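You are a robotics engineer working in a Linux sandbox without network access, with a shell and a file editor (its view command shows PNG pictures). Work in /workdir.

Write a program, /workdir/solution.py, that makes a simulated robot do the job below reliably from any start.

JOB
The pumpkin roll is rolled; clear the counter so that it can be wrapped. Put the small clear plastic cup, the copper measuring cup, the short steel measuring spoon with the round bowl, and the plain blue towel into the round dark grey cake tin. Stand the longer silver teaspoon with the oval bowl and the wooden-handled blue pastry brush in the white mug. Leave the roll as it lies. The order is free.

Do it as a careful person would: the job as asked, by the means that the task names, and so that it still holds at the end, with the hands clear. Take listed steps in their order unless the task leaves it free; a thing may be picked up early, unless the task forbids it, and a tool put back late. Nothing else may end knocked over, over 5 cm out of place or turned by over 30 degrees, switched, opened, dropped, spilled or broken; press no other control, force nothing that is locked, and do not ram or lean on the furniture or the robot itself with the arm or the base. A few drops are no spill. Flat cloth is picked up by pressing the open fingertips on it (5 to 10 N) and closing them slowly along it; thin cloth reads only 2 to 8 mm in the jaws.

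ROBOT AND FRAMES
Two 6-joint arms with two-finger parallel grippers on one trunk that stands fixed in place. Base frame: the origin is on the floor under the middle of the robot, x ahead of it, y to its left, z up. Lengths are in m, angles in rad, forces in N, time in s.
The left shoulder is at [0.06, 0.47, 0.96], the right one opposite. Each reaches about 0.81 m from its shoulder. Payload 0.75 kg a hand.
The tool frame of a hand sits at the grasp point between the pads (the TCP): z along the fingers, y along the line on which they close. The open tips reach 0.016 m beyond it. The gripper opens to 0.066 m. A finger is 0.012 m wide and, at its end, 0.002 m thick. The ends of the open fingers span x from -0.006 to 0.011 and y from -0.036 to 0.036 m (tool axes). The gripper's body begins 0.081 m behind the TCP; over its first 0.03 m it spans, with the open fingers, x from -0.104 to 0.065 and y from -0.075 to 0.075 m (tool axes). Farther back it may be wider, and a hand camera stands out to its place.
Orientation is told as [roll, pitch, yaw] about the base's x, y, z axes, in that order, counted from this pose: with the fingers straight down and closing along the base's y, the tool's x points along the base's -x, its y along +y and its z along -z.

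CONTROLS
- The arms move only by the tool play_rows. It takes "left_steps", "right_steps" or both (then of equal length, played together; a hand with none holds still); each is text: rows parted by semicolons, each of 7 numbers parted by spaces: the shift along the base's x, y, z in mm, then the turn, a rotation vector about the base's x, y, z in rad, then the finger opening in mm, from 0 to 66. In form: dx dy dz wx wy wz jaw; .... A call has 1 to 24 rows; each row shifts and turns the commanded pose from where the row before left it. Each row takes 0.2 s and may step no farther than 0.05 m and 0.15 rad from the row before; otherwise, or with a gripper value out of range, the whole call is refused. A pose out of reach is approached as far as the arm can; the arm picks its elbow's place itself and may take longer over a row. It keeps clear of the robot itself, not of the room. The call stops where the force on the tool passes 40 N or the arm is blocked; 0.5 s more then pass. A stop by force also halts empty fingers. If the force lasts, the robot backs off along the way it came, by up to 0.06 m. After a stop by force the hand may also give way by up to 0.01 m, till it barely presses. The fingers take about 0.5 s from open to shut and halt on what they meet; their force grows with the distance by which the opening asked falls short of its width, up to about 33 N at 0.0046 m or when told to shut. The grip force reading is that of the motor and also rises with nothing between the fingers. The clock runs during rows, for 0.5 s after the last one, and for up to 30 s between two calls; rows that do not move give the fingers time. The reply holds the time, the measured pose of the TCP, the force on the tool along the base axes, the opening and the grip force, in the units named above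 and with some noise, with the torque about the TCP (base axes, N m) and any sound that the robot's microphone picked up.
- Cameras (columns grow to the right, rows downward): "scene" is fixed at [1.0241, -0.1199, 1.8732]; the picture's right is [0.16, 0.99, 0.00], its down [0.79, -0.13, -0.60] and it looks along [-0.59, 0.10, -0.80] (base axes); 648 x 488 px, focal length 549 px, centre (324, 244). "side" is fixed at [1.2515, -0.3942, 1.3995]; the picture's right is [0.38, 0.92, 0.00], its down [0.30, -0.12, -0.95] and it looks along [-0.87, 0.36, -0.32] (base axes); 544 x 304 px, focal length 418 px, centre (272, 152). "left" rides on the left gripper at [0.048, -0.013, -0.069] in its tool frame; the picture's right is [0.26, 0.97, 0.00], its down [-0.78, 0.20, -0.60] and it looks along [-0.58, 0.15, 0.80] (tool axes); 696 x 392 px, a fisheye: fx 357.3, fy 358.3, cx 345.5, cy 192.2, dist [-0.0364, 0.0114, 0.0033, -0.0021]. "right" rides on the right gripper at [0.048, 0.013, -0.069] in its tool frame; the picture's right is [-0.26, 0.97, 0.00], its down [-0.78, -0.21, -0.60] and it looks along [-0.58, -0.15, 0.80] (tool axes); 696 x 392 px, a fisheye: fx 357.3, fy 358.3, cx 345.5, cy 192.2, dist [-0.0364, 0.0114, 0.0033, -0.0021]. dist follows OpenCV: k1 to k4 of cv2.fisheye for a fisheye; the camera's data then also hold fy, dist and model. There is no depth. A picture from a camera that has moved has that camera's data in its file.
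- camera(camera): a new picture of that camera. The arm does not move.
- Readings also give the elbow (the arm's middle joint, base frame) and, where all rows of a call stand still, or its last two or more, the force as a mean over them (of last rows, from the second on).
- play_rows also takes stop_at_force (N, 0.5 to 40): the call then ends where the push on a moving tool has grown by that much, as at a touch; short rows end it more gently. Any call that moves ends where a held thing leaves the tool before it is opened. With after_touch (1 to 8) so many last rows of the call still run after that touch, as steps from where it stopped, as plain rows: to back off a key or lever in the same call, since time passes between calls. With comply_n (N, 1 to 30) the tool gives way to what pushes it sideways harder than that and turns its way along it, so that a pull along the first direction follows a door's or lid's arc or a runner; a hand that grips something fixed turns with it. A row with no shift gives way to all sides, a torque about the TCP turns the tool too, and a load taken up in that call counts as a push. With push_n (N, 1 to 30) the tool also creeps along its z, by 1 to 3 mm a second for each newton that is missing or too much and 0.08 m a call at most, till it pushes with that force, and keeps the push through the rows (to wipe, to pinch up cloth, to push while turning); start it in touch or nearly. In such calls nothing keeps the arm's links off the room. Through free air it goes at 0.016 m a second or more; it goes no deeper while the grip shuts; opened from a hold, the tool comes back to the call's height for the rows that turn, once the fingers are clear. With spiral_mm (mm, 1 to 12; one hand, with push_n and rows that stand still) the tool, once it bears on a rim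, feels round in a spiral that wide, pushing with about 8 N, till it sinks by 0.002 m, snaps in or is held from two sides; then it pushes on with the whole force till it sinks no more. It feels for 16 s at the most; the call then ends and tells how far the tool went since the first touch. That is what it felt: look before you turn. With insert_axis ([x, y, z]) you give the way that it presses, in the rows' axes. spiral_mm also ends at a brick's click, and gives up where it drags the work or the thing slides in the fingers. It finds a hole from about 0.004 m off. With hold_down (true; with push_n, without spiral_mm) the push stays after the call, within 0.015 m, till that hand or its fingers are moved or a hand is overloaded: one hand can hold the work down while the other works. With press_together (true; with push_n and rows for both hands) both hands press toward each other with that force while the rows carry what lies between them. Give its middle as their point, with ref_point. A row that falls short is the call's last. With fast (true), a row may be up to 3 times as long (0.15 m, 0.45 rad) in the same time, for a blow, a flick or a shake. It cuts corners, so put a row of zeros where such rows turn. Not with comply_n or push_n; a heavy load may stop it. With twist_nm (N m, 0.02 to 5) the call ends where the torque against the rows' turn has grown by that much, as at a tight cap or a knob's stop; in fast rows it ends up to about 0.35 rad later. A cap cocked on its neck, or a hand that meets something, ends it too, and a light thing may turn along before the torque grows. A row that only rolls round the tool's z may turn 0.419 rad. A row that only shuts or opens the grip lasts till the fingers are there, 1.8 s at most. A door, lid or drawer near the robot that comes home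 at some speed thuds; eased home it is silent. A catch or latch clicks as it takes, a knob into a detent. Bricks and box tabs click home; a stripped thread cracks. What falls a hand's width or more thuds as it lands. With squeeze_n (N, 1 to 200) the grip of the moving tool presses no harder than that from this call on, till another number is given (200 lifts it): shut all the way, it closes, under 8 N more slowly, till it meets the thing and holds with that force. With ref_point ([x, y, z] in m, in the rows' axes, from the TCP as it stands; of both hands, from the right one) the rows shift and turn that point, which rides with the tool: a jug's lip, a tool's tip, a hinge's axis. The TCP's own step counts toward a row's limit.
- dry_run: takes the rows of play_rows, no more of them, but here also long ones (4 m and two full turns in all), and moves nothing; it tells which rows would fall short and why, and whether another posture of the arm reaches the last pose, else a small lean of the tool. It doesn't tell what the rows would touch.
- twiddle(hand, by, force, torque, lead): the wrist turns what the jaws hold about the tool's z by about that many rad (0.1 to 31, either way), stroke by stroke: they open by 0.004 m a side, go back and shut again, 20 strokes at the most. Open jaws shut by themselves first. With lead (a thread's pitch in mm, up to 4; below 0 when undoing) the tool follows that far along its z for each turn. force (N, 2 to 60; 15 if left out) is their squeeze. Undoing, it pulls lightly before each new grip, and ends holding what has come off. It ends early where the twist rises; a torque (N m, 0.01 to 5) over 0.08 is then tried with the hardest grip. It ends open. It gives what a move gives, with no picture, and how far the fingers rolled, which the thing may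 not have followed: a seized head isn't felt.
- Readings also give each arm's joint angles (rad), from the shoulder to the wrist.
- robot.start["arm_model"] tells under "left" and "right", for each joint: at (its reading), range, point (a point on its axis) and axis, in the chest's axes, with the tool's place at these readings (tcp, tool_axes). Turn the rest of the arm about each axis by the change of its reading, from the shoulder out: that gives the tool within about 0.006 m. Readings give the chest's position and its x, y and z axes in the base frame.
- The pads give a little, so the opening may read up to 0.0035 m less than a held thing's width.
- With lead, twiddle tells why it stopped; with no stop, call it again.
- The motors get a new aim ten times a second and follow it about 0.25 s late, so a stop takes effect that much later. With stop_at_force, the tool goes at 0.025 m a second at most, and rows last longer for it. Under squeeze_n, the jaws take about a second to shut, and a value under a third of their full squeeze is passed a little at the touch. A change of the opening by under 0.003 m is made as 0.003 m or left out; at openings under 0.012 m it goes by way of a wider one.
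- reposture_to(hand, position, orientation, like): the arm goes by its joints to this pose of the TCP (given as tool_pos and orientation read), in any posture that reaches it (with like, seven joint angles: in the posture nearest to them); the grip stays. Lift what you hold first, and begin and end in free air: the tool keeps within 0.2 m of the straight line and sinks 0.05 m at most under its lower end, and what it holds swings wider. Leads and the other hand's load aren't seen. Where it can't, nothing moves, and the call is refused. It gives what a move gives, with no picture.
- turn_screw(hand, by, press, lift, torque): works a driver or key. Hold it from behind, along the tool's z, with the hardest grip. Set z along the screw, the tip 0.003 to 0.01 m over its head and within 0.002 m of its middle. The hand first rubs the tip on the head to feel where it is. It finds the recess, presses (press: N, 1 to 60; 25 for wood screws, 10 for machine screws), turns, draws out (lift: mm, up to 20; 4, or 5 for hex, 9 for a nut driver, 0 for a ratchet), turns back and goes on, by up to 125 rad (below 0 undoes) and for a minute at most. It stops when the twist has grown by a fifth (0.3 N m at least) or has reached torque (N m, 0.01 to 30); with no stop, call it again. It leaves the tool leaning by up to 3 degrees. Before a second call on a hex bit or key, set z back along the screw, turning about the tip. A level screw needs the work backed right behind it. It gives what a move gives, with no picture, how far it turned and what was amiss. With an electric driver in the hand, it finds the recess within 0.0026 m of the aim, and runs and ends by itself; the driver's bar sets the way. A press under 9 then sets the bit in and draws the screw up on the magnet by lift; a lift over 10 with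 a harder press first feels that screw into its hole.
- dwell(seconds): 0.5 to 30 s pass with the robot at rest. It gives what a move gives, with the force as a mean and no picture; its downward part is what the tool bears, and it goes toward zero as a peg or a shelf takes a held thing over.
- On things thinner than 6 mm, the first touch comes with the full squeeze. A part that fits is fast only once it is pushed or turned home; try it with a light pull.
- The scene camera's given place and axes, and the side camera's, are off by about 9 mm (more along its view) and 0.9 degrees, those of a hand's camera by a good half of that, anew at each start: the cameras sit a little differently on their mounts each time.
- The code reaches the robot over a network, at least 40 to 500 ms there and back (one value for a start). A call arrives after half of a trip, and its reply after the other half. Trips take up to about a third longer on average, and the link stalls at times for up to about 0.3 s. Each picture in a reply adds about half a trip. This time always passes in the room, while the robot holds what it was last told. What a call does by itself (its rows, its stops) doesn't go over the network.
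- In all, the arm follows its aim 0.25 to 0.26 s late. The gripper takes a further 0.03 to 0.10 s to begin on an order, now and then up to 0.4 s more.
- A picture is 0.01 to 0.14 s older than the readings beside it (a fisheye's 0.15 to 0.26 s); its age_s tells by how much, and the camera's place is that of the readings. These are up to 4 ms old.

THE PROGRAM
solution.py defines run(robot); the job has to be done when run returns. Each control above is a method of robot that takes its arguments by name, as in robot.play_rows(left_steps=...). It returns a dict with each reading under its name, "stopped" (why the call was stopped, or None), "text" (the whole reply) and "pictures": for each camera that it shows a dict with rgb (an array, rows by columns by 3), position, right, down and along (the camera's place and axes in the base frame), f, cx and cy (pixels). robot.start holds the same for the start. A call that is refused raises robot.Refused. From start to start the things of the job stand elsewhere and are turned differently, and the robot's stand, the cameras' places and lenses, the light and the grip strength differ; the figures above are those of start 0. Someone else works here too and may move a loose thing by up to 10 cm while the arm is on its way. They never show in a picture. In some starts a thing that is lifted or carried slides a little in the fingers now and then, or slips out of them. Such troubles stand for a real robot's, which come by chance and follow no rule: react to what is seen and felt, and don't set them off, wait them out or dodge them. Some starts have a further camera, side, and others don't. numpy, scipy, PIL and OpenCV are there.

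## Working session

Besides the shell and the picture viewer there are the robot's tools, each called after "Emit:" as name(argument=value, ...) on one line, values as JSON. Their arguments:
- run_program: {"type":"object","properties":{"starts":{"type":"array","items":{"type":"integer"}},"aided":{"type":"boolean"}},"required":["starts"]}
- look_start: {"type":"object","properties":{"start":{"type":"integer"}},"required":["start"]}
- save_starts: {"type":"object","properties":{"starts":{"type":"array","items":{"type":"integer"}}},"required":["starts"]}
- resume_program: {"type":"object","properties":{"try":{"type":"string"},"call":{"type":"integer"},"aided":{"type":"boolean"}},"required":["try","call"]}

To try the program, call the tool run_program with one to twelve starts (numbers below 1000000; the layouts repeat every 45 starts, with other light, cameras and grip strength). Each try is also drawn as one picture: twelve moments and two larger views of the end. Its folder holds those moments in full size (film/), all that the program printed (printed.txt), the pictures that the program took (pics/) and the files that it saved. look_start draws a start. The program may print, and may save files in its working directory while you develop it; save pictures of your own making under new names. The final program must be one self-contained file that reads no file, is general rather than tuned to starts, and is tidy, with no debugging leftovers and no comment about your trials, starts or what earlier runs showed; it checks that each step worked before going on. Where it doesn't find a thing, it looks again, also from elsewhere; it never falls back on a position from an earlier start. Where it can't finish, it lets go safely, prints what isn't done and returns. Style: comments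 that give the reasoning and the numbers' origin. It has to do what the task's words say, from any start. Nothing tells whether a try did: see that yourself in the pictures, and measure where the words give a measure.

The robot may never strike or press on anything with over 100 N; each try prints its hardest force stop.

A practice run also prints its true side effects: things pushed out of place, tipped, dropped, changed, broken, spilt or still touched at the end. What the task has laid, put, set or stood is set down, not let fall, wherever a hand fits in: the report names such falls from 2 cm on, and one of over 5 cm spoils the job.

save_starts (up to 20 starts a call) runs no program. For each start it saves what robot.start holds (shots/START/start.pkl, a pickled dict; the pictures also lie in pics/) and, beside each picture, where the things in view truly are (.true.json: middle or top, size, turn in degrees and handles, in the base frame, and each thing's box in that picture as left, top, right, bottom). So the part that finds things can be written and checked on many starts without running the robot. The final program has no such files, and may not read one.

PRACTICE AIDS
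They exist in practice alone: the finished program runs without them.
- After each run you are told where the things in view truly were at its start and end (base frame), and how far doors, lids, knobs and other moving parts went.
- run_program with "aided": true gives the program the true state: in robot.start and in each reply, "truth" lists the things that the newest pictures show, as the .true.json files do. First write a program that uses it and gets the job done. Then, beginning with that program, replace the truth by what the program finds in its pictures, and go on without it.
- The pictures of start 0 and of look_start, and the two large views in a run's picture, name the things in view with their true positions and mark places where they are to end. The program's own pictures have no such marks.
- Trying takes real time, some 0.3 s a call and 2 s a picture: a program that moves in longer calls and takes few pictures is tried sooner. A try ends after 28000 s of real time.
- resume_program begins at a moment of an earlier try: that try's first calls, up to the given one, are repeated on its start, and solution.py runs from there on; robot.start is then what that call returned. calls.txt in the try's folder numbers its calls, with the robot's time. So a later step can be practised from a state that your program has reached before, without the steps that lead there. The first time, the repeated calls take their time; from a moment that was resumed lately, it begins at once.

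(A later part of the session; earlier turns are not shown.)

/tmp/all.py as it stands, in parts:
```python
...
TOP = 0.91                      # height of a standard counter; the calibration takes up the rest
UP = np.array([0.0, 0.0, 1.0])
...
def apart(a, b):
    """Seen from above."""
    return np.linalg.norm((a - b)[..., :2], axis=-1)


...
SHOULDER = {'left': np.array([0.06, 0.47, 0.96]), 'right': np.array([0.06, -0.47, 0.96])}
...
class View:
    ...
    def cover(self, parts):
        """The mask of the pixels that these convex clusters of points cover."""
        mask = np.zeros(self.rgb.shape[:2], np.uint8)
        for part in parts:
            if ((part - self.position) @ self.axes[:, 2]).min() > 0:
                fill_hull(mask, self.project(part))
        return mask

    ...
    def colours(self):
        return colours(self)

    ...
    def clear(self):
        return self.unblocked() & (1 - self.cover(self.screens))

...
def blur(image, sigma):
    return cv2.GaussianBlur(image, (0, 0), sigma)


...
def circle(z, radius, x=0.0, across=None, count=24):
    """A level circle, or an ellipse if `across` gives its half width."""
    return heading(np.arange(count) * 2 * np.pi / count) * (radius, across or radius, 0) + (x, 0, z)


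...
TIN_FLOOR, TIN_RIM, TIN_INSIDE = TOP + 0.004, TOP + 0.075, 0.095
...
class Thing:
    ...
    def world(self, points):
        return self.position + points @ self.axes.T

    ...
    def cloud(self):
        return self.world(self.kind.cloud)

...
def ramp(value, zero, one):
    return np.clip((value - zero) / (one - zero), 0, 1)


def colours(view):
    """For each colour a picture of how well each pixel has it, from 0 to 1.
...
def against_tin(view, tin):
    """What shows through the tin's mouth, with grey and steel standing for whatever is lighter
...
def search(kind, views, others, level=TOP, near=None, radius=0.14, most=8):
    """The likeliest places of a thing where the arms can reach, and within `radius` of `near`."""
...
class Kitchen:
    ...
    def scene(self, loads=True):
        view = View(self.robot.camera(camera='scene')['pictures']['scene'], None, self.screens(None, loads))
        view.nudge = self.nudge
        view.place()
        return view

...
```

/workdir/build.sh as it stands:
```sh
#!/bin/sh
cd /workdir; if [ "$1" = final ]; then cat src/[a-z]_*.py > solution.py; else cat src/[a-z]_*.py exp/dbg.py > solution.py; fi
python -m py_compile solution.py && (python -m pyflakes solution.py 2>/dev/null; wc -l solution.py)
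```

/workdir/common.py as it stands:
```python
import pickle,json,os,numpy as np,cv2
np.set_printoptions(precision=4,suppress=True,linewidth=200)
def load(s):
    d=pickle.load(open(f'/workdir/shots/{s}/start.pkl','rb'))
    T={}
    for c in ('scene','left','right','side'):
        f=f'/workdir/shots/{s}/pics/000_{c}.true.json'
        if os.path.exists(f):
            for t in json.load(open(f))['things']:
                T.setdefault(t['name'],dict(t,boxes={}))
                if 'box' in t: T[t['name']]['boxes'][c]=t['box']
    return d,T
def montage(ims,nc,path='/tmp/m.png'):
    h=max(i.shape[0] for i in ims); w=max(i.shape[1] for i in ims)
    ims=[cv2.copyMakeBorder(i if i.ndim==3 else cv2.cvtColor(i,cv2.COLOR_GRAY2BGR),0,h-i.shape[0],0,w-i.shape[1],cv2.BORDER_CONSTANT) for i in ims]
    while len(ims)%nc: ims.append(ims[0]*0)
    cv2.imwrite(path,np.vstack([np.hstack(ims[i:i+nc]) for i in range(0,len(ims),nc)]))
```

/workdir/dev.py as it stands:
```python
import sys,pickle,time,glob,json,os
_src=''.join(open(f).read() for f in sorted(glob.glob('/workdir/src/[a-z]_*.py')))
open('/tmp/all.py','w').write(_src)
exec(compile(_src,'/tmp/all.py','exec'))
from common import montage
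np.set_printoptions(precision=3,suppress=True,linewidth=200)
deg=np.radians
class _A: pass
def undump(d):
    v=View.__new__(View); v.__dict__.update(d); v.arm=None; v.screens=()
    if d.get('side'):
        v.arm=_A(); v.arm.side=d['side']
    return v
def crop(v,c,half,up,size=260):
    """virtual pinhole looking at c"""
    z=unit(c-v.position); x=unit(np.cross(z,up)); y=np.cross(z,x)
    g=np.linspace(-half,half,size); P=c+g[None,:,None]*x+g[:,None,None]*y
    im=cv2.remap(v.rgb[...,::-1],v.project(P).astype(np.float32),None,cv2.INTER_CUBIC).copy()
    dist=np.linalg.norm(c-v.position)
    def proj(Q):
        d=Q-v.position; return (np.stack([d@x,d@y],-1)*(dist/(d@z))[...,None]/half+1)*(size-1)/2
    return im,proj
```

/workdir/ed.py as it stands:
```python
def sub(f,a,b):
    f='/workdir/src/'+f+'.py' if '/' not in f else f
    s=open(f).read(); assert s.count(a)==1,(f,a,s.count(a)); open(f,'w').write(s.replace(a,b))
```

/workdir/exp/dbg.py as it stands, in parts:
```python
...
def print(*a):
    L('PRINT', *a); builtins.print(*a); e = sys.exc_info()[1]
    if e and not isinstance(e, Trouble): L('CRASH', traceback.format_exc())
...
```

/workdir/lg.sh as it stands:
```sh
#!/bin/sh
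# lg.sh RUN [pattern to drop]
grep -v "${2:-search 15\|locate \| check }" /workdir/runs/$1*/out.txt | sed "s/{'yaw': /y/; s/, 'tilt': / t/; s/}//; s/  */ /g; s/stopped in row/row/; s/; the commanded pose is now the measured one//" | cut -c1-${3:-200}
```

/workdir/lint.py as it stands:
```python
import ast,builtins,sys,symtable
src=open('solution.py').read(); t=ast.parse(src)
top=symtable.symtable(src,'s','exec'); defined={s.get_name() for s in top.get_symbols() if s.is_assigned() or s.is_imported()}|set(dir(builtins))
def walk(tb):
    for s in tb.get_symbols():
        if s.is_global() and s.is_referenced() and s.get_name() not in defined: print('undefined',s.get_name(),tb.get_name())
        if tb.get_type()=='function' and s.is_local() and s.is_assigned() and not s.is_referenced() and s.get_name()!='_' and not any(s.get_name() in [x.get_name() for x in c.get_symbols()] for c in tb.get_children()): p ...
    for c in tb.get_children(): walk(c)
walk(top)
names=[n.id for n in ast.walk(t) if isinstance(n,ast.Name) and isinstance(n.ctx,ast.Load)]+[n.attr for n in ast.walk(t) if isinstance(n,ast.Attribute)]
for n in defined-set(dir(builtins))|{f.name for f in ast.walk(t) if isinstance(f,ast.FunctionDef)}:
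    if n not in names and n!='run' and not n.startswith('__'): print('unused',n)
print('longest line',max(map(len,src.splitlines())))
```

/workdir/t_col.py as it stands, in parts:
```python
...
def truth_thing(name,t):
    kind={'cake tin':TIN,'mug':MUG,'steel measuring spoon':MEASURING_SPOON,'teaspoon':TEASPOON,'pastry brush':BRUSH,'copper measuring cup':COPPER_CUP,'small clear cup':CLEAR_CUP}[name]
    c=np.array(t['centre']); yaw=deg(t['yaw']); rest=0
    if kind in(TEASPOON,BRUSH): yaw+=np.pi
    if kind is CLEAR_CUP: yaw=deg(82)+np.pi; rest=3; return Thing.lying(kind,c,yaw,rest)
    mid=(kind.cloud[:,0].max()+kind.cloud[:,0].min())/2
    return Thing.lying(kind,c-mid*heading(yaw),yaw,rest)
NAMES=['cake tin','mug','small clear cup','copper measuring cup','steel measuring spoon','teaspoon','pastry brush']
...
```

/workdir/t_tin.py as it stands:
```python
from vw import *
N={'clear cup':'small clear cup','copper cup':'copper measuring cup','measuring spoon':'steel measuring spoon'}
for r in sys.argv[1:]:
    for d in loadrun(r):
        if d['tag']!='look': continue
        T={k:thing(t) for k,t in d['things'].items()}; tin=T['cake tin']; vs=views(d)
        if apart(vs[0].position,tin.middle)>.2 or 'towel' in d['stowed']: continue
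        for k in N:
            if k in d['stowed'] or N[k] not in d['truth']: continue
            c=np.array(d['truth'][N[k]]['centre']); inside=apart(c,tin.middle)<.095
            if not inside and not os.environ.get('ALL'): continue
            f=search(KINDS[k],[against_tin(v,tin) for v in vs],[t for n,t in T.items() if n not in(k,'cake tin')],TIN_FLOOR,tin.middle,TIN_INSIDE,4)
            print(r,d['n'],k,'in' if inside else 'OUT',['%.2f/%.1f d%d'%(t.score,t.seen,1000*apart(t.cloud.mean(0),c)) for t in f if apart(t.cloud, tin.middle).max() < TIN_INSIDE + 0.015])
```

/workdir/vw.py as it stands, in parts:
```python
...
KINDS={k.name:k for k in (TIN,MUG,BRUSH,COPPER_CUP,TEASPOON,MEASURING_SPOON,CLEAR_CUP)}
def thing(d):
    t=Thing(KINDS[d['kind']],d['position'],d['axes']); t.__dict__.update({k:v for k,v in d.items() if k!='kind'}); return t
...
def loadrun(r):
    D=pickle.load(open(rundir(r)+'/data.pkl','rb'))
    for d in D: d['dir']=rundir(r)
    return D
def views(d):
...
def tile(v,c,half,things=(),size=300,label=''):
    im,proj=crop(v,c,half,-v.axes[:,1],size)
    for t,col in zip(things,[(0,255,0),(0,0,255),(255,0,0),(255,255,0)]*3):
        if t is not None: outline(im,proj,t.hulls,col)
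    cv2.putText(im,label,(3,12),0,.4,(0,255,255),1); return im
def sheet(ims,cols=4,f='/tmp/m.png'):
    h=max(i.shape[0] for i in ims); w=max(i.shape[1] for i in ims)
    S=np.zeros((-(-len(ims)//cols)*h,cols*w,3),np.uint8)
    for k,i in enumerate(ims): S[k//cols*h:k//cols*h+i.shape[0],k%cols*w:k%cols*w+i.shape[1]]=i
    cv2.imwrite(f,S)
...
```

```bash
cd /workdir && ALL=1 python t_tin.py 017_start2 017_start6 017_start7 017_start9 018_start10 018_start15 018_start19 018_start29 | cut -c1-150
```

```text
017_start2 56 clear cup OUT ['0.10/0.2 d271', '0.08/0.4 d144']
017_start2 56 copper cup OUT []
017_start2 56 measuring spoon OUT []
017_start2 74 clear cup OUT ['0.02/0.3 d265', '0.02/1.0 d150']
017_start2 74 copper cup OUT []
017_start2 74 measuring spoon OUT ['0.02/0.6 d129']
017_start2 94 clear cup in ['0.58/1.2 d4', '0.07/1.2 d54', '0.03/1.1 d84']
017_start2 94 copper cup OUT []
017_start2 94 measuring spoon OUT ['0.32/0.7 d164', '0.27/0.6 d173', '0.13/1.2 d172', '0.11/1.0 d188']
017_start2 123 copper cup in ['0.26/1.1 d5']
017_start2 123 measuring spoon OUT ['0.12/1.0 d173']
017_start2 130 measuring spoon OUT []
017_start2 150 measuring spoon in ['0.31/1.2 d7', '0.20/1.1 d24', '0.08/0.8 d68', '0.01/0.4 d102']
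017_start6 56 clear cup OUT ['0.15/0.3 d210', '0.12/0.4 d208']
017_start6 56 copper cup OUT []
017_start6 56 measuring spoon OUT ['0.13/0.3 d176', '0.09/0.7 d174', '0.03/0.9 d130']
017_start6 103 clear cup in ['0.56/1.2 d7']
017_start6 103 copper cup OUT []
017_start6 103 measuring spoon OUT ['0.25/0.6 d176', '0.18/0.6 d159', '0.13/0.7 d133']
017_start6 111 copper cup OUT []
017_start6 111 measuring spoon OUT ['0.01/0.3 d192']
017_start6 151 copper cup in ['0.24/1.2 d2']
017_start6 151 measuring spoon OUT ['0.11/0.3 d159', '0.09/1.0 d185']
017_start6 158 measuring spoon OUT ['0.09/0.3 d112', '0.07/0.6 d149', '0.04/0.1 d172']
017_start6 179 measuring spoon in ['0.21/1.3 d11', '0.17/0.9 d45', '0.17/0.9 d15', '0.04/0.2 d90']
017_start7 57 clear cup OUT ['0.10/0.6 d187']
017_start7 57 copper cup OUT []
017_start7 57 measuring spoon OUT ['0.09/0.4 d168', '0.06/0.6 d200', '0.03/0.2 d151']
017_start7 79 clear cup in ['0.59/1.1 d7', '0.14/0.9 d89']
017_start7 79 copper cup OUT []
017_start7 79 measuring spoon OUT ['0.30/0.3 d145', '0.28/0.4 d135', '0.13/0.7 d189', '0.12/0.9 d139']
017_start7 107 copper cup in ['0.32/1.2 d1']
017_start7 107 measuring spoon OUT ['0.14/1.0 d176']
017_start7 114 measuring spoon OUT ['0.02/0.7 d150']
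017_start7 151 measuring spoon in ['0.30/0.4 d60', '0.29/1.0 d11', '0.17/0.7 d2']
017_start9 58 clear cup OUT ['0.13/0.2 d221']
017_start9 58 copper cup OUT []
017_start9 58 measuring spoon OUT ['0.10/0.2 d189', '0.07/0.3 d151']
017_start9 79 clear cup in ['0.55/1.1 d2', '0.07/0.9 d108']
017_start9 79 copper cup OUT []
017_start9 79 measuring spoon OUT ['0.29/0.6 d159', '0.08/0.6 d137']
017_start9 106 copper cup in ['0.32/1.0 d4']
017_start9 106 measuring spoon OUT ['0.14/0.7 d138', '0.04/0.2 d178']
017_start9 113 measuring spoon OUT []
017_start9 134 measuring spoon in ['0.31/1.3 d5', '0.20/1.3 d10', '0.12/1.3 d43']
018_start10 57 clear cup OUT ['0.15/0.3 d200', '0.05/1.4 d160', '0.04/1.1 d170']
018_start10 57 copper cup OUT []
018_start10 57 measuring spoon OUT ['0.12/0.2 d146', '0.06/0.8 d165', '0.05/0.9 d124']
018_start10 75 clear cup OUT ['0.16/0.3 d204', '0.04/1.1 d171', '0.03/1.2 d163']
018_start10 75 copper cup OUT []
018_start10 75 measuring spoon OUT ['0.14/0.2 d146', '0.08/0.7 d165', '0.04/1.0 d124']
018_start10 96 clear cup in ['0.50/1.3 d2']
018_start10 96 copper cup OUT []
018_start10 96 measuring spoon OUT ['0.26/0.4 d148', '0.19/0.4 d161', '0.17/0.5 d121']
018_start10 104 copper cup OUT []
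018_start10 104 measuring spoon OUT ['0.02/0.3 d108', '0.02/0.3 d206']
018_start10 126 copper cup in ['0.32/1.2 d4']
018_start10 126 measuring spoon OUT ['0.11/1.1 d172', '0.03/0.2 d111']
018_start10 133 measuring spoon OUT ['0.05/0.4 d145', '0.05/0.6 d137']
018_start10 154 measuring spoon in ['0.14/0.7 d31']
018_start10 163 measuring spoon in ['0.24/2.1 d5', '0.15/1.7 d30', '0.11/2.0 d25']
018_start15 84 clear cup OUT ['0.01/0.7 d178']
018_start15 84 copper cup OUT []
018_start15 84 measuring spoon OUT ['0.02/0.6 d110', '0.01/0.5 d179']
018_start15 174 clear cup OUT ['0.22/0.3 d266']
018_start15 174 copper cup OUT []
018_start15 174 measuring spoon OUT ['0.14/0.4 d235']
018_start15 219 clear cup in ['0.50/1.3 d1', '0.11/0.9 d86']
018_start15 219 copper cup OUT []
018_start15 219 measuring spoon OUT ['0.25/0.3 d154', '0.20/0.8 d129', '0.08/0.7 d156']
018_start15 226 copper cup OUT []
018_start15 226 measuring spoon OUT ['0.09/0.3 d116']
018_start15 247 copper cup in ['0.28/1.3 d5']
018_start15 247 measuring spoon OUT ['0.07/0.6 d99']
018_start15 331 measuring spoon OUT ['0.18/1.3 d190', '0.11/1.1 d163']
018_start15 379 measuring spoon OUT ['0.13/0.2 d115', '0.08/0.6 d183']
018_start19 169 clear cup in ['0.65/1.1 d3', '0.17/0.8 d80']
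018_start19 169 copper cup OUT []
018_start19 169 measuring spoon OUT ['0.28/0.6 d119', '0.15/0.6 d153']
018_start19 201 copper cup in ['0.22/1.2 d2']
018_start19 201 measuring spoon OUT ['0.15/1.0 d193']
018_start19 208 measuring spoon OUT ['0.08/0.4 d208', '0.06/1.1 d117', '0.02/1.0 d176']
018_start19 254 measuring spoon in ['0.22/0.2 d71', '0.15/0.9 d30']
018_start19 264 measuring spoon in ['0.23/0.5 d82', '0.20/1.5 d29', '0.19/2.0 d5', '0.15/1.3 d50']
018_start29 58 clear cup OUT []
018_start29 58 copper cup OUT []
018_start29 58 measuring spoon OUT ['0.13/0.0 d187']
018_start29 67 clear cup OUT ['0.14/1.0 d245', '0.08/1.6 d184']
018_start29 67 copper cup OUT []
018_start29 67 measuring spoon OUT ['0.13/0.7 d201', '0.06/1.4 d151']
018_start29 85 clear cup OUT []
018_start29 85 copper cup OUT []
018_start29 85 measuring spoon OUT ['0.14/0.0 d186']
018_start29 107 clear cup in ['0.62/1.2 d6', '0.19/0.6 d77', '0.11/1.2 d41']
018_start29 107 copper cup OUT []
018_start29 107 measuring spoon OUT ['0.28/0.4 d155', '0.20/0.8 d170', '0.13/0.4 d112']
018_start29 114 copper cup OUT []
018_start29 114 measuring spoon OUT ['0.02/0.2 d126']
018_start29 135 copper cup in ['0.35/1.3 d5']
018_start29 135 measuring spoon OUT ['0.08/0.1 d187', '0.08/0.3 d220']
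018_start29 162 measuring spoon in ['0.31/1.2 d7']
```

```bash
cd /workdir && python - <<'EOF'
from ed import sub
sub('g_see',"return {'light': light, 'blue': blue, 'pale': pale,","return {'warmth': warmth, 'light': light, 'blue': blue, 'pale': pale,")
EOF
cat > t_tin3.py <<'EOF'
from vw import *
N={'clear cup':'small clear cup','copper cup':'copper measuring cup','measuring spoon':'steel measuring spoon'}
def against2(view,tin,a=.04,b=.15):
    shades, view = view.colours, copy.copy(view)
    view.clear = view.clear & view.cover([tin.world(circle(TIN_RIM - TOP, TIN_INSIDE))])
    light=shades['light']
    floor = np.percentile(light[view.clear > 0], 70) if view.clear.any() else 0
    lighter = ramp(light - floor, 0, 0.35)
    copper=ramp(shades['warmth'],-.1,.2)
    rough=blur(np.abs(light-blur(light,2)),1.5)
    view.colours = dict(shades, grey=lighter * shades['pale'], copper=copper, steel=np.maximum(ramp(light - floor, 0.15, 0.45),ramp(rough,a,b)) * (1 - copper))
    return view
if __name__=='__main__':
  ims=[]
  for r,n in ('018_start19',254),('018_start10',154),('017_start6',179),('017_start7',151):
    d=[d for d in loadrun(r) if d['tag']=='look' and d['n']==n][0]; tin=thing(d['things']['cake tin']); v=views(d)[0]
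    c=np.array(d['truth']['steel measuring spoon']['centre'])*.6+.4*tin.middle
    w=against_tin(v,tin); w2=against2(v,tin)
    ims.append(tile(v,c,.09))
    for m in w.colours['steel']*w.clear,w2.colours['steel']*w.clear,w.colours['copper'],w2.colours['copper']:
        u=copy.copy(v); u.rgb=np.uint8(np.dstack([m]*3)*255); ims.append(tile(u,c,.09))
  sheet(ims,5)
EOF
python t_tin3.py
```

```text
(no output)
```

View /tmp/m.png

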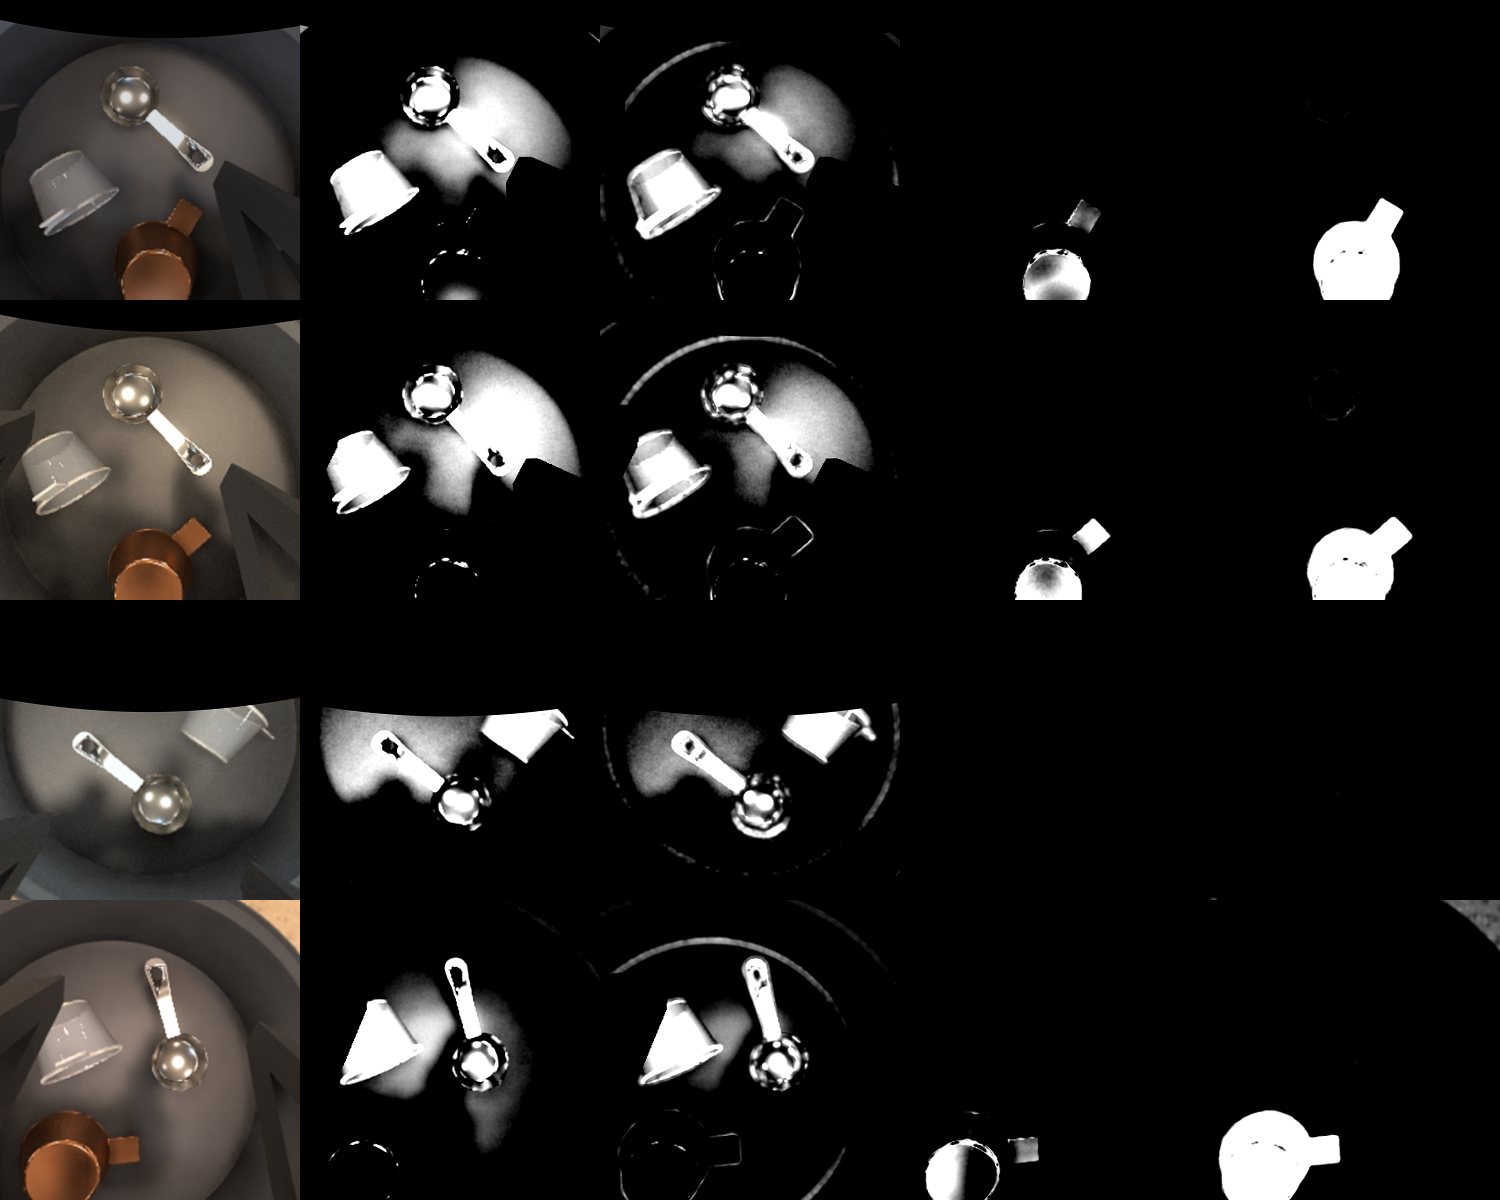

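```bash
cd /workdir && cat > t_tin4.py <<'EOF'
from vw import *
N={'clear cup':'small clear cup','copper cup':'copper measuring cup','measuring spoon':'steel measuring spoon'}
def mk(a,b,s1,s2,close):
  def against2(view,tin):
    shades, view = view.colours, copy.copy(view)
    view.clear = view.clear & view.cover([tin.world(circle(TIN_RIM - TOP, TIN_INSIDE))])
    light=shades['light']
    floor = np.percentile(light[view.clear > 0], 70) if view.clear.any() else 0
    lighter = ramp(light - floor, 0, 0.35)
    copper=ramp(shades['warmth'],-.1,.2)
    rough=blur(np.abs(light-blur(light,s1)),s2)
    if close: rough=cv2.morphologyEx(rough,cv2.MORPH_CLOSE,np.ones((close,close)))
    view.colours = dict(shades, grey=lighter * shades['pale'], copper=copper, steel=ramp(rough,a,b) * (1 - copper))
    return view
  return against2
C=[]
for r in '017_start2 017_start6 017_start7 017_start9 018_start10 018_start15 018_start19 018_start29'.split():
    for d in loadrun(r):
        if d['tag']!='look': continue
        T={k:thing(t) for k,t in d['things'].items()}; tin=T['cake tin']; vs=views(d)
        if apart(vs[0].position,tin.middle)>.15 or 'towel' in d['stowed']: continue
        for k in sys.argv[2:]:
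            if k in d['stowed'] or N[k] not in d['truth']: continue
            c=np.array(d['truth'][N[k]]['centre']); 
            # things in the tin are masked at their later, fitted poses
            if any(n!=k and n not in d['stowed'] and apart(np.array(d['truth'][N[n]]['centre']),tin.middle)<.095 for n in N): continue
            C.append((k,c,apart(c,tin.middle)<.095,vs,T,tin))
for p in eval(sys.argv[1]):
    f_=mk(*p) if p else against_tin; good=[]; bad=[]
    for k,c,inside,vs,T,tin in C:
        f=search(KINDS[k],[f_(v,tin) for v in vs],[t for n,t in T.items() if n not in(k,'cake tin')],TIN_FLOOR,tin.middle,TIN_INSIDE,4)
        f=[t for t in f if apart(t.cloud, tin.middle).max() < TIN_INSIDE + 0.015 and t.seen>.7]
        ok=[t for t in f if apart(t.cloud.mean(0),c)<.013]
        if inside: good.append(ok[0].score if ok else 0)
        bad+=[t.score for t in f if apart(t.cloud.mean(0),c)>.04]
    print(p,'good',np.round(sorted(good),2),'bad',np.round(sorted(bad)[-4:],2),flush=True)
EOF
python t_tin4.py "[None,(.03,.1,2,1.5,0),(.02,.07,1.5,1,5),(.03,.1,1.5,1,7),(.02,.06,1.2,1,9)]" "measuring spoon"; python t_tin4.py "[(.03,.1,2,1.5,0)]" "copper cup"
```

```text
None good [0.   0.   0.19 0.21 0.24 0.29 0.31 0.31 0.31] bad [0.13 0.15 0.17 0.18]
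(0.03, 0.1, 2, 1.5, 0) good [0.23 0.25 0.25 0.26 0.26 0.27 0.28 0.28 0.31] bad [0.14 0.15 0.19]
(0.02, 0.07, 1.5, 1, 5) good [0.27 0.28 0.28 0.29 0.29 0.31 0.32 0.33 0.34] bad [0.1  0.17 0.18 0.2 ]
(0.03, 0.1, 1.5, 1, 7) good [0.26 0.26 0.26 0.27 0.28 0.3  0.3  0.31 0.32] bad [0.14 0.16 0.19 0.23]
(0.02, 0.06, 1.2, 1, 9) good [0.29 0.32 0.32 0.33 0.33 0.35 0.36 0.38 0.39] bad [0.15 0.17 0.18 0.19]
(0.03, 0.1, 2, 1.5, 0) good [0.58 0.64 0.65 0.66 0.66 0.68 0.69 0.69] bad []
```

```bash
cd /workdir && python - <<'EOF'
from ed import sub
sub('g_see','''    """What shows through the tin's mouth, with grey and steel standing for whatever is lighter
    than its dark floor."""
    shades, view = view.colours, copy.copy(view)
    view.clear = view.clear & view.cover([tin.world(circle(TIN_RIM - TOP, TIN_INSIDE))])
    floor = np.percentile(shades['light'][view.clear > 0], 70) if view.clear.any() else 0
    lighter = ramp(shades['light'] - floor, 0, 0.35)
    view.colours = dict(shades, grey=lighter * shades['pale'], steel=lighter * (1 - shades['copper']))
    return view
''','''    """What shows through the tin's mouth. Against its dark, smooth floor grey is whatever is
    lighter, copper whatever is warmer, and steel whatever glints more than the picture's grain."""
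    shades, view = view.colours, copy.copy(view)
    view.clear = view.clear & view.cover([tin.world(circle(TIN_RIM - TOP, TIN_INSIDE))])
    if view.clear.any():
        light, copper = shades['light'], ramp(shades['warmth'], -0.1, 0.2)
        lighter = ramp(light - np.percentile(light[view.clear > 0], 70), 0, 0.35)
        glints = cv2.morphologyEx(blur(np.abs(light - blur(light, 1.2)), 1), cv2.MORPH_CLOSE, np.ones((9, 9)))
        steel = ramp(glints - np.percentile(glints[view.clear > 0], 30), 0.01, 0.05)
        view.colours = dict(shades, grey=lighter * shades['pale'], copper=copper, steel=steel * (1 - copper))
    return view
''')
sub('j_watch',"thing.score > 0.2 and thing.seen > 0.7","thing.score > 0.22 and thing.seen > 0.7")
EOF
python t_tin4.py "[None]" "measuring spoon";python t_tin4.py "[None]" "clear cup"; ./lg.sh 018_start29 'search \|locate \| check ' 170 | awk '/=== stow pastry/{p=1} p' | head -14;  ls runs/018_start29 runs/018_start29/film
```

```text
None good [0.29 0.34 0.34 0.35 0.35 0.37 0.38 0.39 0.41] bad [0.11 0.18 0.18 0.2 ]
None good [0.5  0.5  0.55 0.56 0.58 0.59 0.62 0.65] bad [0.11 0.14 0.14 0.17]
[220 425s] === stow pastry brush
[228 440s] direct 7.0 ('right', 'tilt 31 cost 0.9 open 44', 'x 0.055', 'drop', 'tilt 67 cost 6.1 open 40') 3s
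[235 455s] reach miss [0.2 0. 2.2] turn [-0. -0. 0.1] F [-0.4 2.9 10.6]
[236 456s] shut opening 21.1 grip 25.0
[237 458s] lifted opening 21.1
[237 458s] drop tilt 67 cost 6.6 open 40 [ 623.4 -257.1 1037.4] lean 24 end -1
[240 465s] drop tilt 65 cost 6.6 open 40 [ 624.4 -254.9 1039.3] lean 23 end -1
[242 467s] in hand pastry brush [ 615.2 -297.9 1192.3] sc 0.42 seen 0.36 shift [-0.2 0. -0.9] turn [0. 0.9 0. ] TRUE@242 [ 629. -271. 1124.] y-118.0 t94 0s
[244 472s] reach miss [-0. 0.3 1.8] turn [ 0.2 -0.2 0. ] F [1.7 0.2 5.7]
[244 472s] let go at opening 21.1
[248 476s] standing pastry brush [ 580.3 -255.3 1065.2] sc 0.15 seen 0.17 az 197 foot -30 [ 611.7 -245.7 1019.5] TRUE@248 [ 598. -254. 1028.] y-161.0 t129 1s
[248 476s] === audit
[273 526s] === towel
[278 537s] take the towel left tilt 0 cost 0.1 open 66 [522. 409.9 936. ]
runs/018_start29:
calls.txt
data.pkl
film
film.png
out.txt
pics
printed.txt
solution.py

runs/018_start29/film:
00_0s.png
01_58s.png
02_124s.png
03_178s.png
04_228s.png
05_293s.png
06_395s.png
07_416s.png
08_465s.png
09_495s.png
10_537s.png
11_585s.png
```

```bash
cd /workdir && cat > t_st.py <<'EOF'
from vw import *
ims=[]
for r in sys.argv[1:]:
    D=loadrun(r); S=[d for d in D if d['tag']=='standing']
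    for d in S[-1:]:
        mug=thing(d['things']['mug']); f=thing(d['fit'])
        for v in views(d): ims.append(tile(v,mug.middle+UP*.05,.13,[f],label=r+' %s'%v.side))
        d=D[-1]; v=views(d)[-1]; ims.append(tile(v,mug.middle+UP*.05,.13,[],label='end'))
sheet(ims,5)
EOF
python t_st.py 018_start29 018_start19 018_start10 017_start9 017_start6 017_start2
```

```text
(no output)
```

View /tmp/m.png

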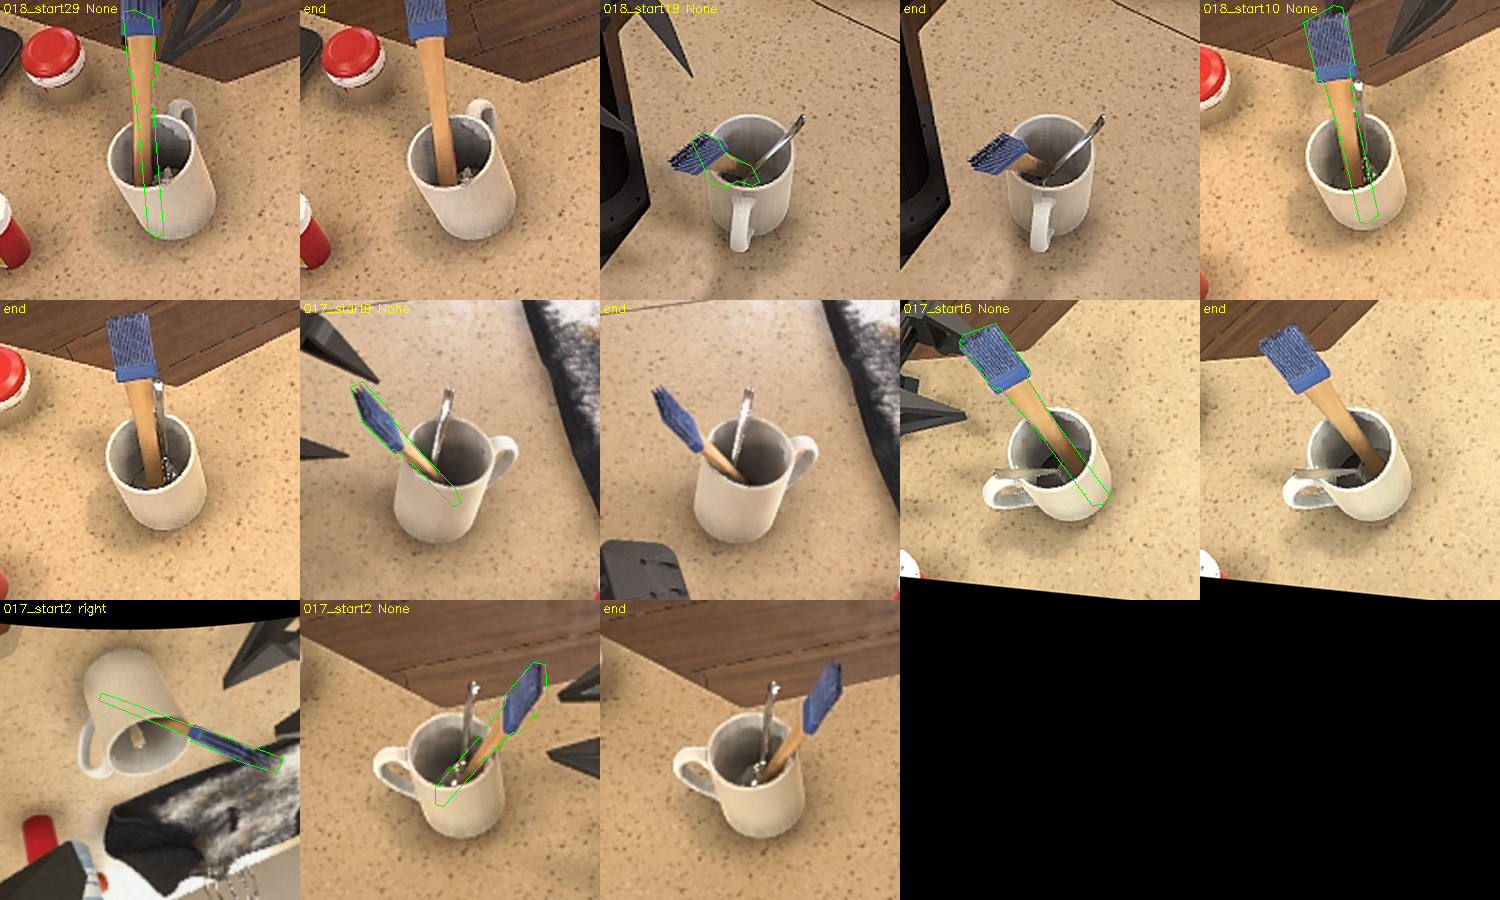

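```bash
cd /workdir && (TH=10 python t_plan.py cks 0 1 2 3 4 5 6 7 8 9 10 11 12 13 14 15 16 17 18 19 > /tmp/p1.txt & TH=10 python t_plan.py cks 20 21 22 23 24 25 26 27 28 29 30 31 32 33 34 35 36 37 38 39 > /tmp/p2.txt; wait); cat /tmp/p1.txt /tmp/p2.txt
```

```text
 0 | c 6.9 l t24 b0.50 | k 5.2 l t43 b0.75 | s 4.6 l t6 b0.62 4s
 1 | c 6.2 l t31 b0.62 | k 5.0 l t35 b0.55 | s 4.4 l t6 b0.61 4s
 2 | c 8.8 l t41 b0.62 | k 8.0 l t48 b0.52 | s 8.0 l t23 b0.50 3s
 3 | c 4.7 l t17 b0.49 | k 4.6 l t34 b0.71 | s 3.8 l t2 b0.78 5s
 4 | c 4.1 l t8 b0.56 | k 4.2 l t34 b0.95 | s 3.5 l t3 b0.99 7s
 5 | c 5.9 l t26 b0.58 | k 4.8 l t44 b0.75 | s 4.3 l t5 b0.69 5s
 6 | c 13.5 l t38 b0.40 REL 10.7 r t54 b0.44>l t17 b0.67 | k 9.6 l t54 b0.51 | s 9.2 l t23 b0.45 13s
 7 | c 5.9 l t26 b0.57 | k 5.3 l t42 b0.70 | s 4.1 l t4 b0.64 5s
 8 | c 4.8 l t16 b0.57 | k 4.1 l t31 b0.65 | s 4.1 l t1 b0.79 5s
 9 | c 6.1 l t22 b0.60 | k 4.8 l t40 b0.64 | s 5.0 l t7 b0.72 5s
10 | c 7.7 l t39 b0.52 | k 7.3 l t49 b0.54 | s 8.3 l t24 b0.52 3s
11 | c 5.7 l t25 b0.78 | k 4.6 l t35 b0.81 | s 4.0 l t0 b0.74 4s
12 | c 6.1 l t26 b0.58 | k 5.2 l t40 b0.70 | s 4.4 l t10 b0.68 3s
13 | c 7.6 l t40 b0.65 | k 6.2 l t47 b0.60 | s 6.2 l t16 b0.59 3s
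14 | c 5.5 l t25 b0.73 | k 4.8 l t38 b0.69 | s 3.9 l t1 b0.71 5s
15 | c 9.8 l t41 b0.59 | k 10.0 l t53 b0.46 | s 10.1 l t20 b0.41 REL 7.8 r t34 b0.77>l t33 b0.83 17s
16 | c 7.6 l t31 b0.53 | k 6.2 l t48 b0.63 | s 6.0 l t12 b0.48 4s
17 | c 5.6 l t30 b0.71 | k 5.0 l t43 b0.71 | s 4.0 l t4 b0.64 5s
18 | c 6.0 l t23 b0.56 | k 4.9 l t43 b0.70 | s 3.9 l t3 b0.61 5s
19 | c 16.2 l t41 b0.38 REL 6.4 r t40 b0.73>l t38 b0.75 | k 9.3 l t53 b0.51 | s 10.0 l t20 b0.41 REL 7.7 r t32 b0.72>l t23 b0.59 25s
20 | c 6.1 l t24 b0.66 | k 5.1 l t41 b0.80 | s 4.3 l t7 b0.71 4s
21 | c inf  REL inf | k inf  REL inf | s inf  REL inf 2s
22 | c 22.5 l t49 b0.64 REL 29.0 | k inf  REL inf | s inf  REL inf 9s
23 | c 4.4 l t10 b0.66 | k 3.8 l t31 b0.79 | s 4.0 l t2 b1.00 5s
24 | c 5.5 l t20 b0.62 | k 4.7 l t40 b0.74 | s 4.7 l t0 b0.73 5s
25 | c 4.6 l t19 b0.73 | k 4.3 l t37 b0.76 | s 4.3 l t0 b0.82 5s
26 | c 7.6 l t33 b0.61 | k 5.9 l t48 b0.58 | s 5.8 l t13 b0.51 3s
27 | c 3.7 l t13 b0.72 | k 3.9 l t33 b0.85 | s 4.3 l t2 b0.99 6s
28 | c 6.1 l t28 b0.67 | k 4.8 l t41 b0.71 | s 4.1 l t7 b0.63 3s
29 | c 11.5 l t49 b0.71 REL 13.9 | k 9.3 l t52 b0.44 | s 11.7 l t24 b0.36 REL 10.6 r t48 b0.46>l t14 b0.66 27s
30 | c 6.8 l t32 b0.52 | k 5.5 l t44 b0.59 | s 5.2 l t12 b0.52 3s
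31 | c 5.9 l t26 b0.59 | k 4.3 l t42 b0.70 | s 4.0 l t5 b0.66 4s
32 | c 5.6 l t22 b0.70 | k 4.6 l t39 b0.72 | s 4.4 l t1 b0.71 6s
33 | c 6.3 l t24 b0.65 | k 4.8 l t37 b0.71 | s 4.1 l t5 b0.67 5s
34 | c 10.2 l t44 b0.69 REL 11.9 | k 7.6 l t49 b0.54 | s 8.9 l t20 b0.45 13s
35 | c 9.3 l t34 b0.62 | k 6.7 l t42 b0.47 | s 6.1 l t15 b0.56 4s
36 | c 8.7 l t44 b0.66 | k 7.4 l t49 b0.48 | s 8.5 l t24 b0.59 3s
37 | c 8.6 l t34 b0.46 | k 5.8 l t47 b0.62 | s 5.9 l t13 b0.51 2s
38 | c 5.8 l t22 b0.56 | k 4.9 l t43 b0.73 | s 4.4 l t8 b0.72 5s
39 | c 5.6 l t24 b0.60 | k 4.9 l t39 b0.79 | s 4.3 l t2 b0.59 5s
```

```bash
cd /workdir && cat t_col.py | head -40; python - <<'EOF'
from t_plan import *
for s in 21,22,6,29,19:
    d,T=load(s); print('start',s)
    for n in NAMES:
        t=truth_thing(n,T[n]); print('  %-22s'%n,t.middle,'yaw %d'%np.degrees(t.yaw),' L %.3f R %.3f'%tuple(apart(t.middle,sh) for sh in SHOULDER.values()))
EOF
ls shots/21/pics
```

```text
from dev import *
def undump2(d):
    v=undump(d)
    if v.arm:
        v.arm.pose=lambda q,t=d['tool']: t
    return v
def truth_thing(name,t):
    kind={'cake tin':TIN,'mug':MUG,'steel measuring spoon':MEASURING_SPOON,'teaspoon':TEASPOON,'pastry brush':BRUSH,'copper measuring cup':COPPER_CUP,'small clear cup':CLEAR_CUP}[name]
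    c=np.array(t['centre']); yaw=deg(t['yaw']); rest=0
    if kind in(TEASPOON,BRUSH): yaw+=np.pi
    if kind is CLEAR_CUP: yaw=deg(82)+np.pi; rest=3; return Thing.lying(kind,c,yaw,rest)
    mid=(kind.cloud[:,0].max()+kind.cloud[:,0].min())/2
    return Thing.lying(kind,c-mid*heading(yaw),yaw,rest)
NAMES=['cake tin','mug','small clear cup','copper measuring cup','steel measuring spoon','teaspoon','pastry brush']
RUNS=['runs/011_start3','runs/011_start4','runs/012_start1','runs/012_start5','runs/012_start8','runs/012_start11']
if __name__=='__main__':
  ims=[]
  for r in RUNS[1:5]:
    D=pickle.load(open(r+'/data.pkl','rb'))
    for d in [D['scene2'],D['close'][2],D['close'][6],D['close'][10]]:
        v=undump2(d); rgb=blur(v.rgb.astype(np.float32),.7)+4
        w=np.log(rgb[...,0]/rgb[...,2]); 
        im=cv2.applyColorMap(np.clip((w+.4)/1.6*255,0,255).astype(np.uint8),cv2.COLORMAP_TURBO)
        ims.append(cv2.resize(im[-392:],None,fx=.65,fy=.65,interpolation=cv2.INTER_AREA))
  montage(ims,4)
start 21
  cake tin               [0.605 0.199 0.948] yaw 90  L 0.608 R 0.863
  mug                    [ 0.73  -0.199  0.958] yaw 121  L 0.947 R 0.723
  small clear cup        [0.695 0.017 0.93 ] yaw 262  L 0.780 R 0.800
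  copper measuring cup   [ 0.716 -0.03   0.925] yaw 78  L 0.825 R 0.790
  steel measuring spoon  [0.6   0.01  0.917] yaw 90  L 0.709 R 0.722
  teaspoon               [0.458 0.082 0.914] yaw 270  L 0.556 R 0.681
  pastry brush           [ 0.454 -0.09   0.915] yaw 360  L 0.685 R 0.547
start 22
  cake tin               [0.555 0.249 0.948] yaw 90  L 0.542 R 0.873
  mug                    [ 0.644 -0.201  0.958] yaw 7  L 0.890 R 0.643
  small clear cup        [0.645 0.067 0.93 ] yaw 262  L 0.710 R 0.794
  copper measuring cup   [0.666 0.02  0.925] yaw 78  L 0.755 R 0.779
  steel measuring spoon  [0.55  0.06  0.917] yaw 90  L 0.639 R 0.722
  teaspoon               [0.4   0.081 0.914] yaw 357  L 0.516 R 0.648
  pastry brush           [ 0.404 -0.04   0.915] yaw 360  L 0.615 R 0.551
start 6
  cake tin               [0.505 0.199 0.948] yaw 90  L 0.521 R 0.804
  mug                    [ 0.647 -0.202  0.958] yaw -66  L 0.892 R 0.645
  small clear cup        [0.595 0.018 0.93 ] yaw 262  L 0.700 R 0.724
  copper measuring cup   [ 0.616 -0.03   0.925] yaw 78  L 0.748 R 0.709
  steel measuring spoon  [0.5   0.01  0.917] yaw 90  L 0.637 R 0.651
  teaspoon               [ 0.393 -0.043  0.914] yaw 2  L 0.612 R 0.541
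  pastry brush           [ 0.354 -0.09   0.915] yaw 0  L 0.632 R 0.480
start 29
  cake tin               [0.505 0.199 0.948] yaw 90  L 0.521 R 0.804
  mug                    [ 0.642 -0.225  0.958] yaw -169  L 0.906 R 0.632
  small clear cup        [0.595 0.017 0.93 ] yaw 262  L 0.701 R 0.723
  copper measuring cup   [ 0.616 -0.03   0.925] yaw 78  L 0.748 R 0.709
  steel measuring spoon  [0.5   0.01  0.917] yaw 90  L 0.637 R 0.651
  teaspoon               [ 0.353 -0.02   0.914] yaw 0  L 0.571 R 0.537
  pastry brush           [ 0.354 -0.09   0.915] yaw 360  L 0.632 R 0.480
start 19
  cake tin               [0.455 0.149 0.948] yaw 90  L 0.509 R 0.735
  mug                    [ 0.531 -0.249  0.958] yaw -65  L 0.859 R 0.520
  small clear cup        [ 0.545 -0.033  0.93 ] yaw 262  L 0.699 R 0.653
  copper measuring cup   [ 0.566 -0.08   0.925] yaw 78  L 0.747 R 0.639
  steel measuring spoon  [ 0.45  -0.04   0.917] yaw 90  L 0.642 R 0.581
  teaspoon               [ 0.307 -0.073  0.914] yaw 45  L 0.597 R 0.468
  pastry brush           [ 0.437 -0.148  0.915] yaw 359  L 0.724 R 0.496
000_left.json
000_left.png
000_left.true.json
000_right.json
000_right.png
000_right.true.json
000_scene.json
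000_scene.png
000_scene.true.json
000_side.json
000_side.png
000_side.true.json
```

```bash
cd /workdir && python -c "
import cv2,numpy as np,glob
a=[cv2.imread(glob.glob('shots/%d/pics/*scene.png'%s)[0]) for s in (21,22)]
cv2.imwrite('/tmp/m.png',np.hstack(a))"
```

```text
(no output)
```

View /tmp/m.png

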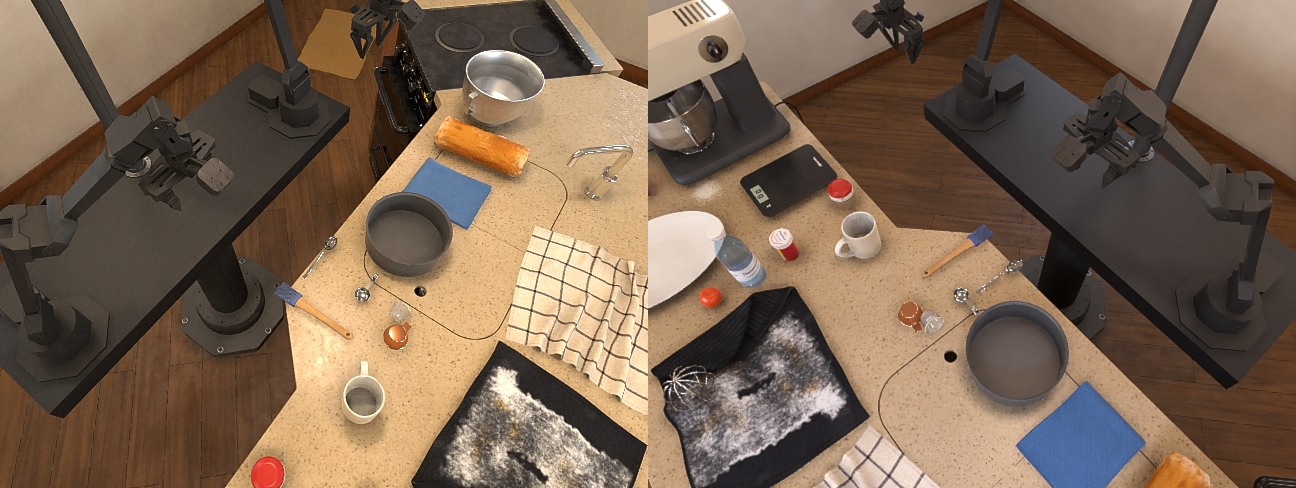

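```bash
cd /workdir && ./build.sh && python lint.py | grep -v "unused local"
```

```text
2153 solution.py
longest line 285
```

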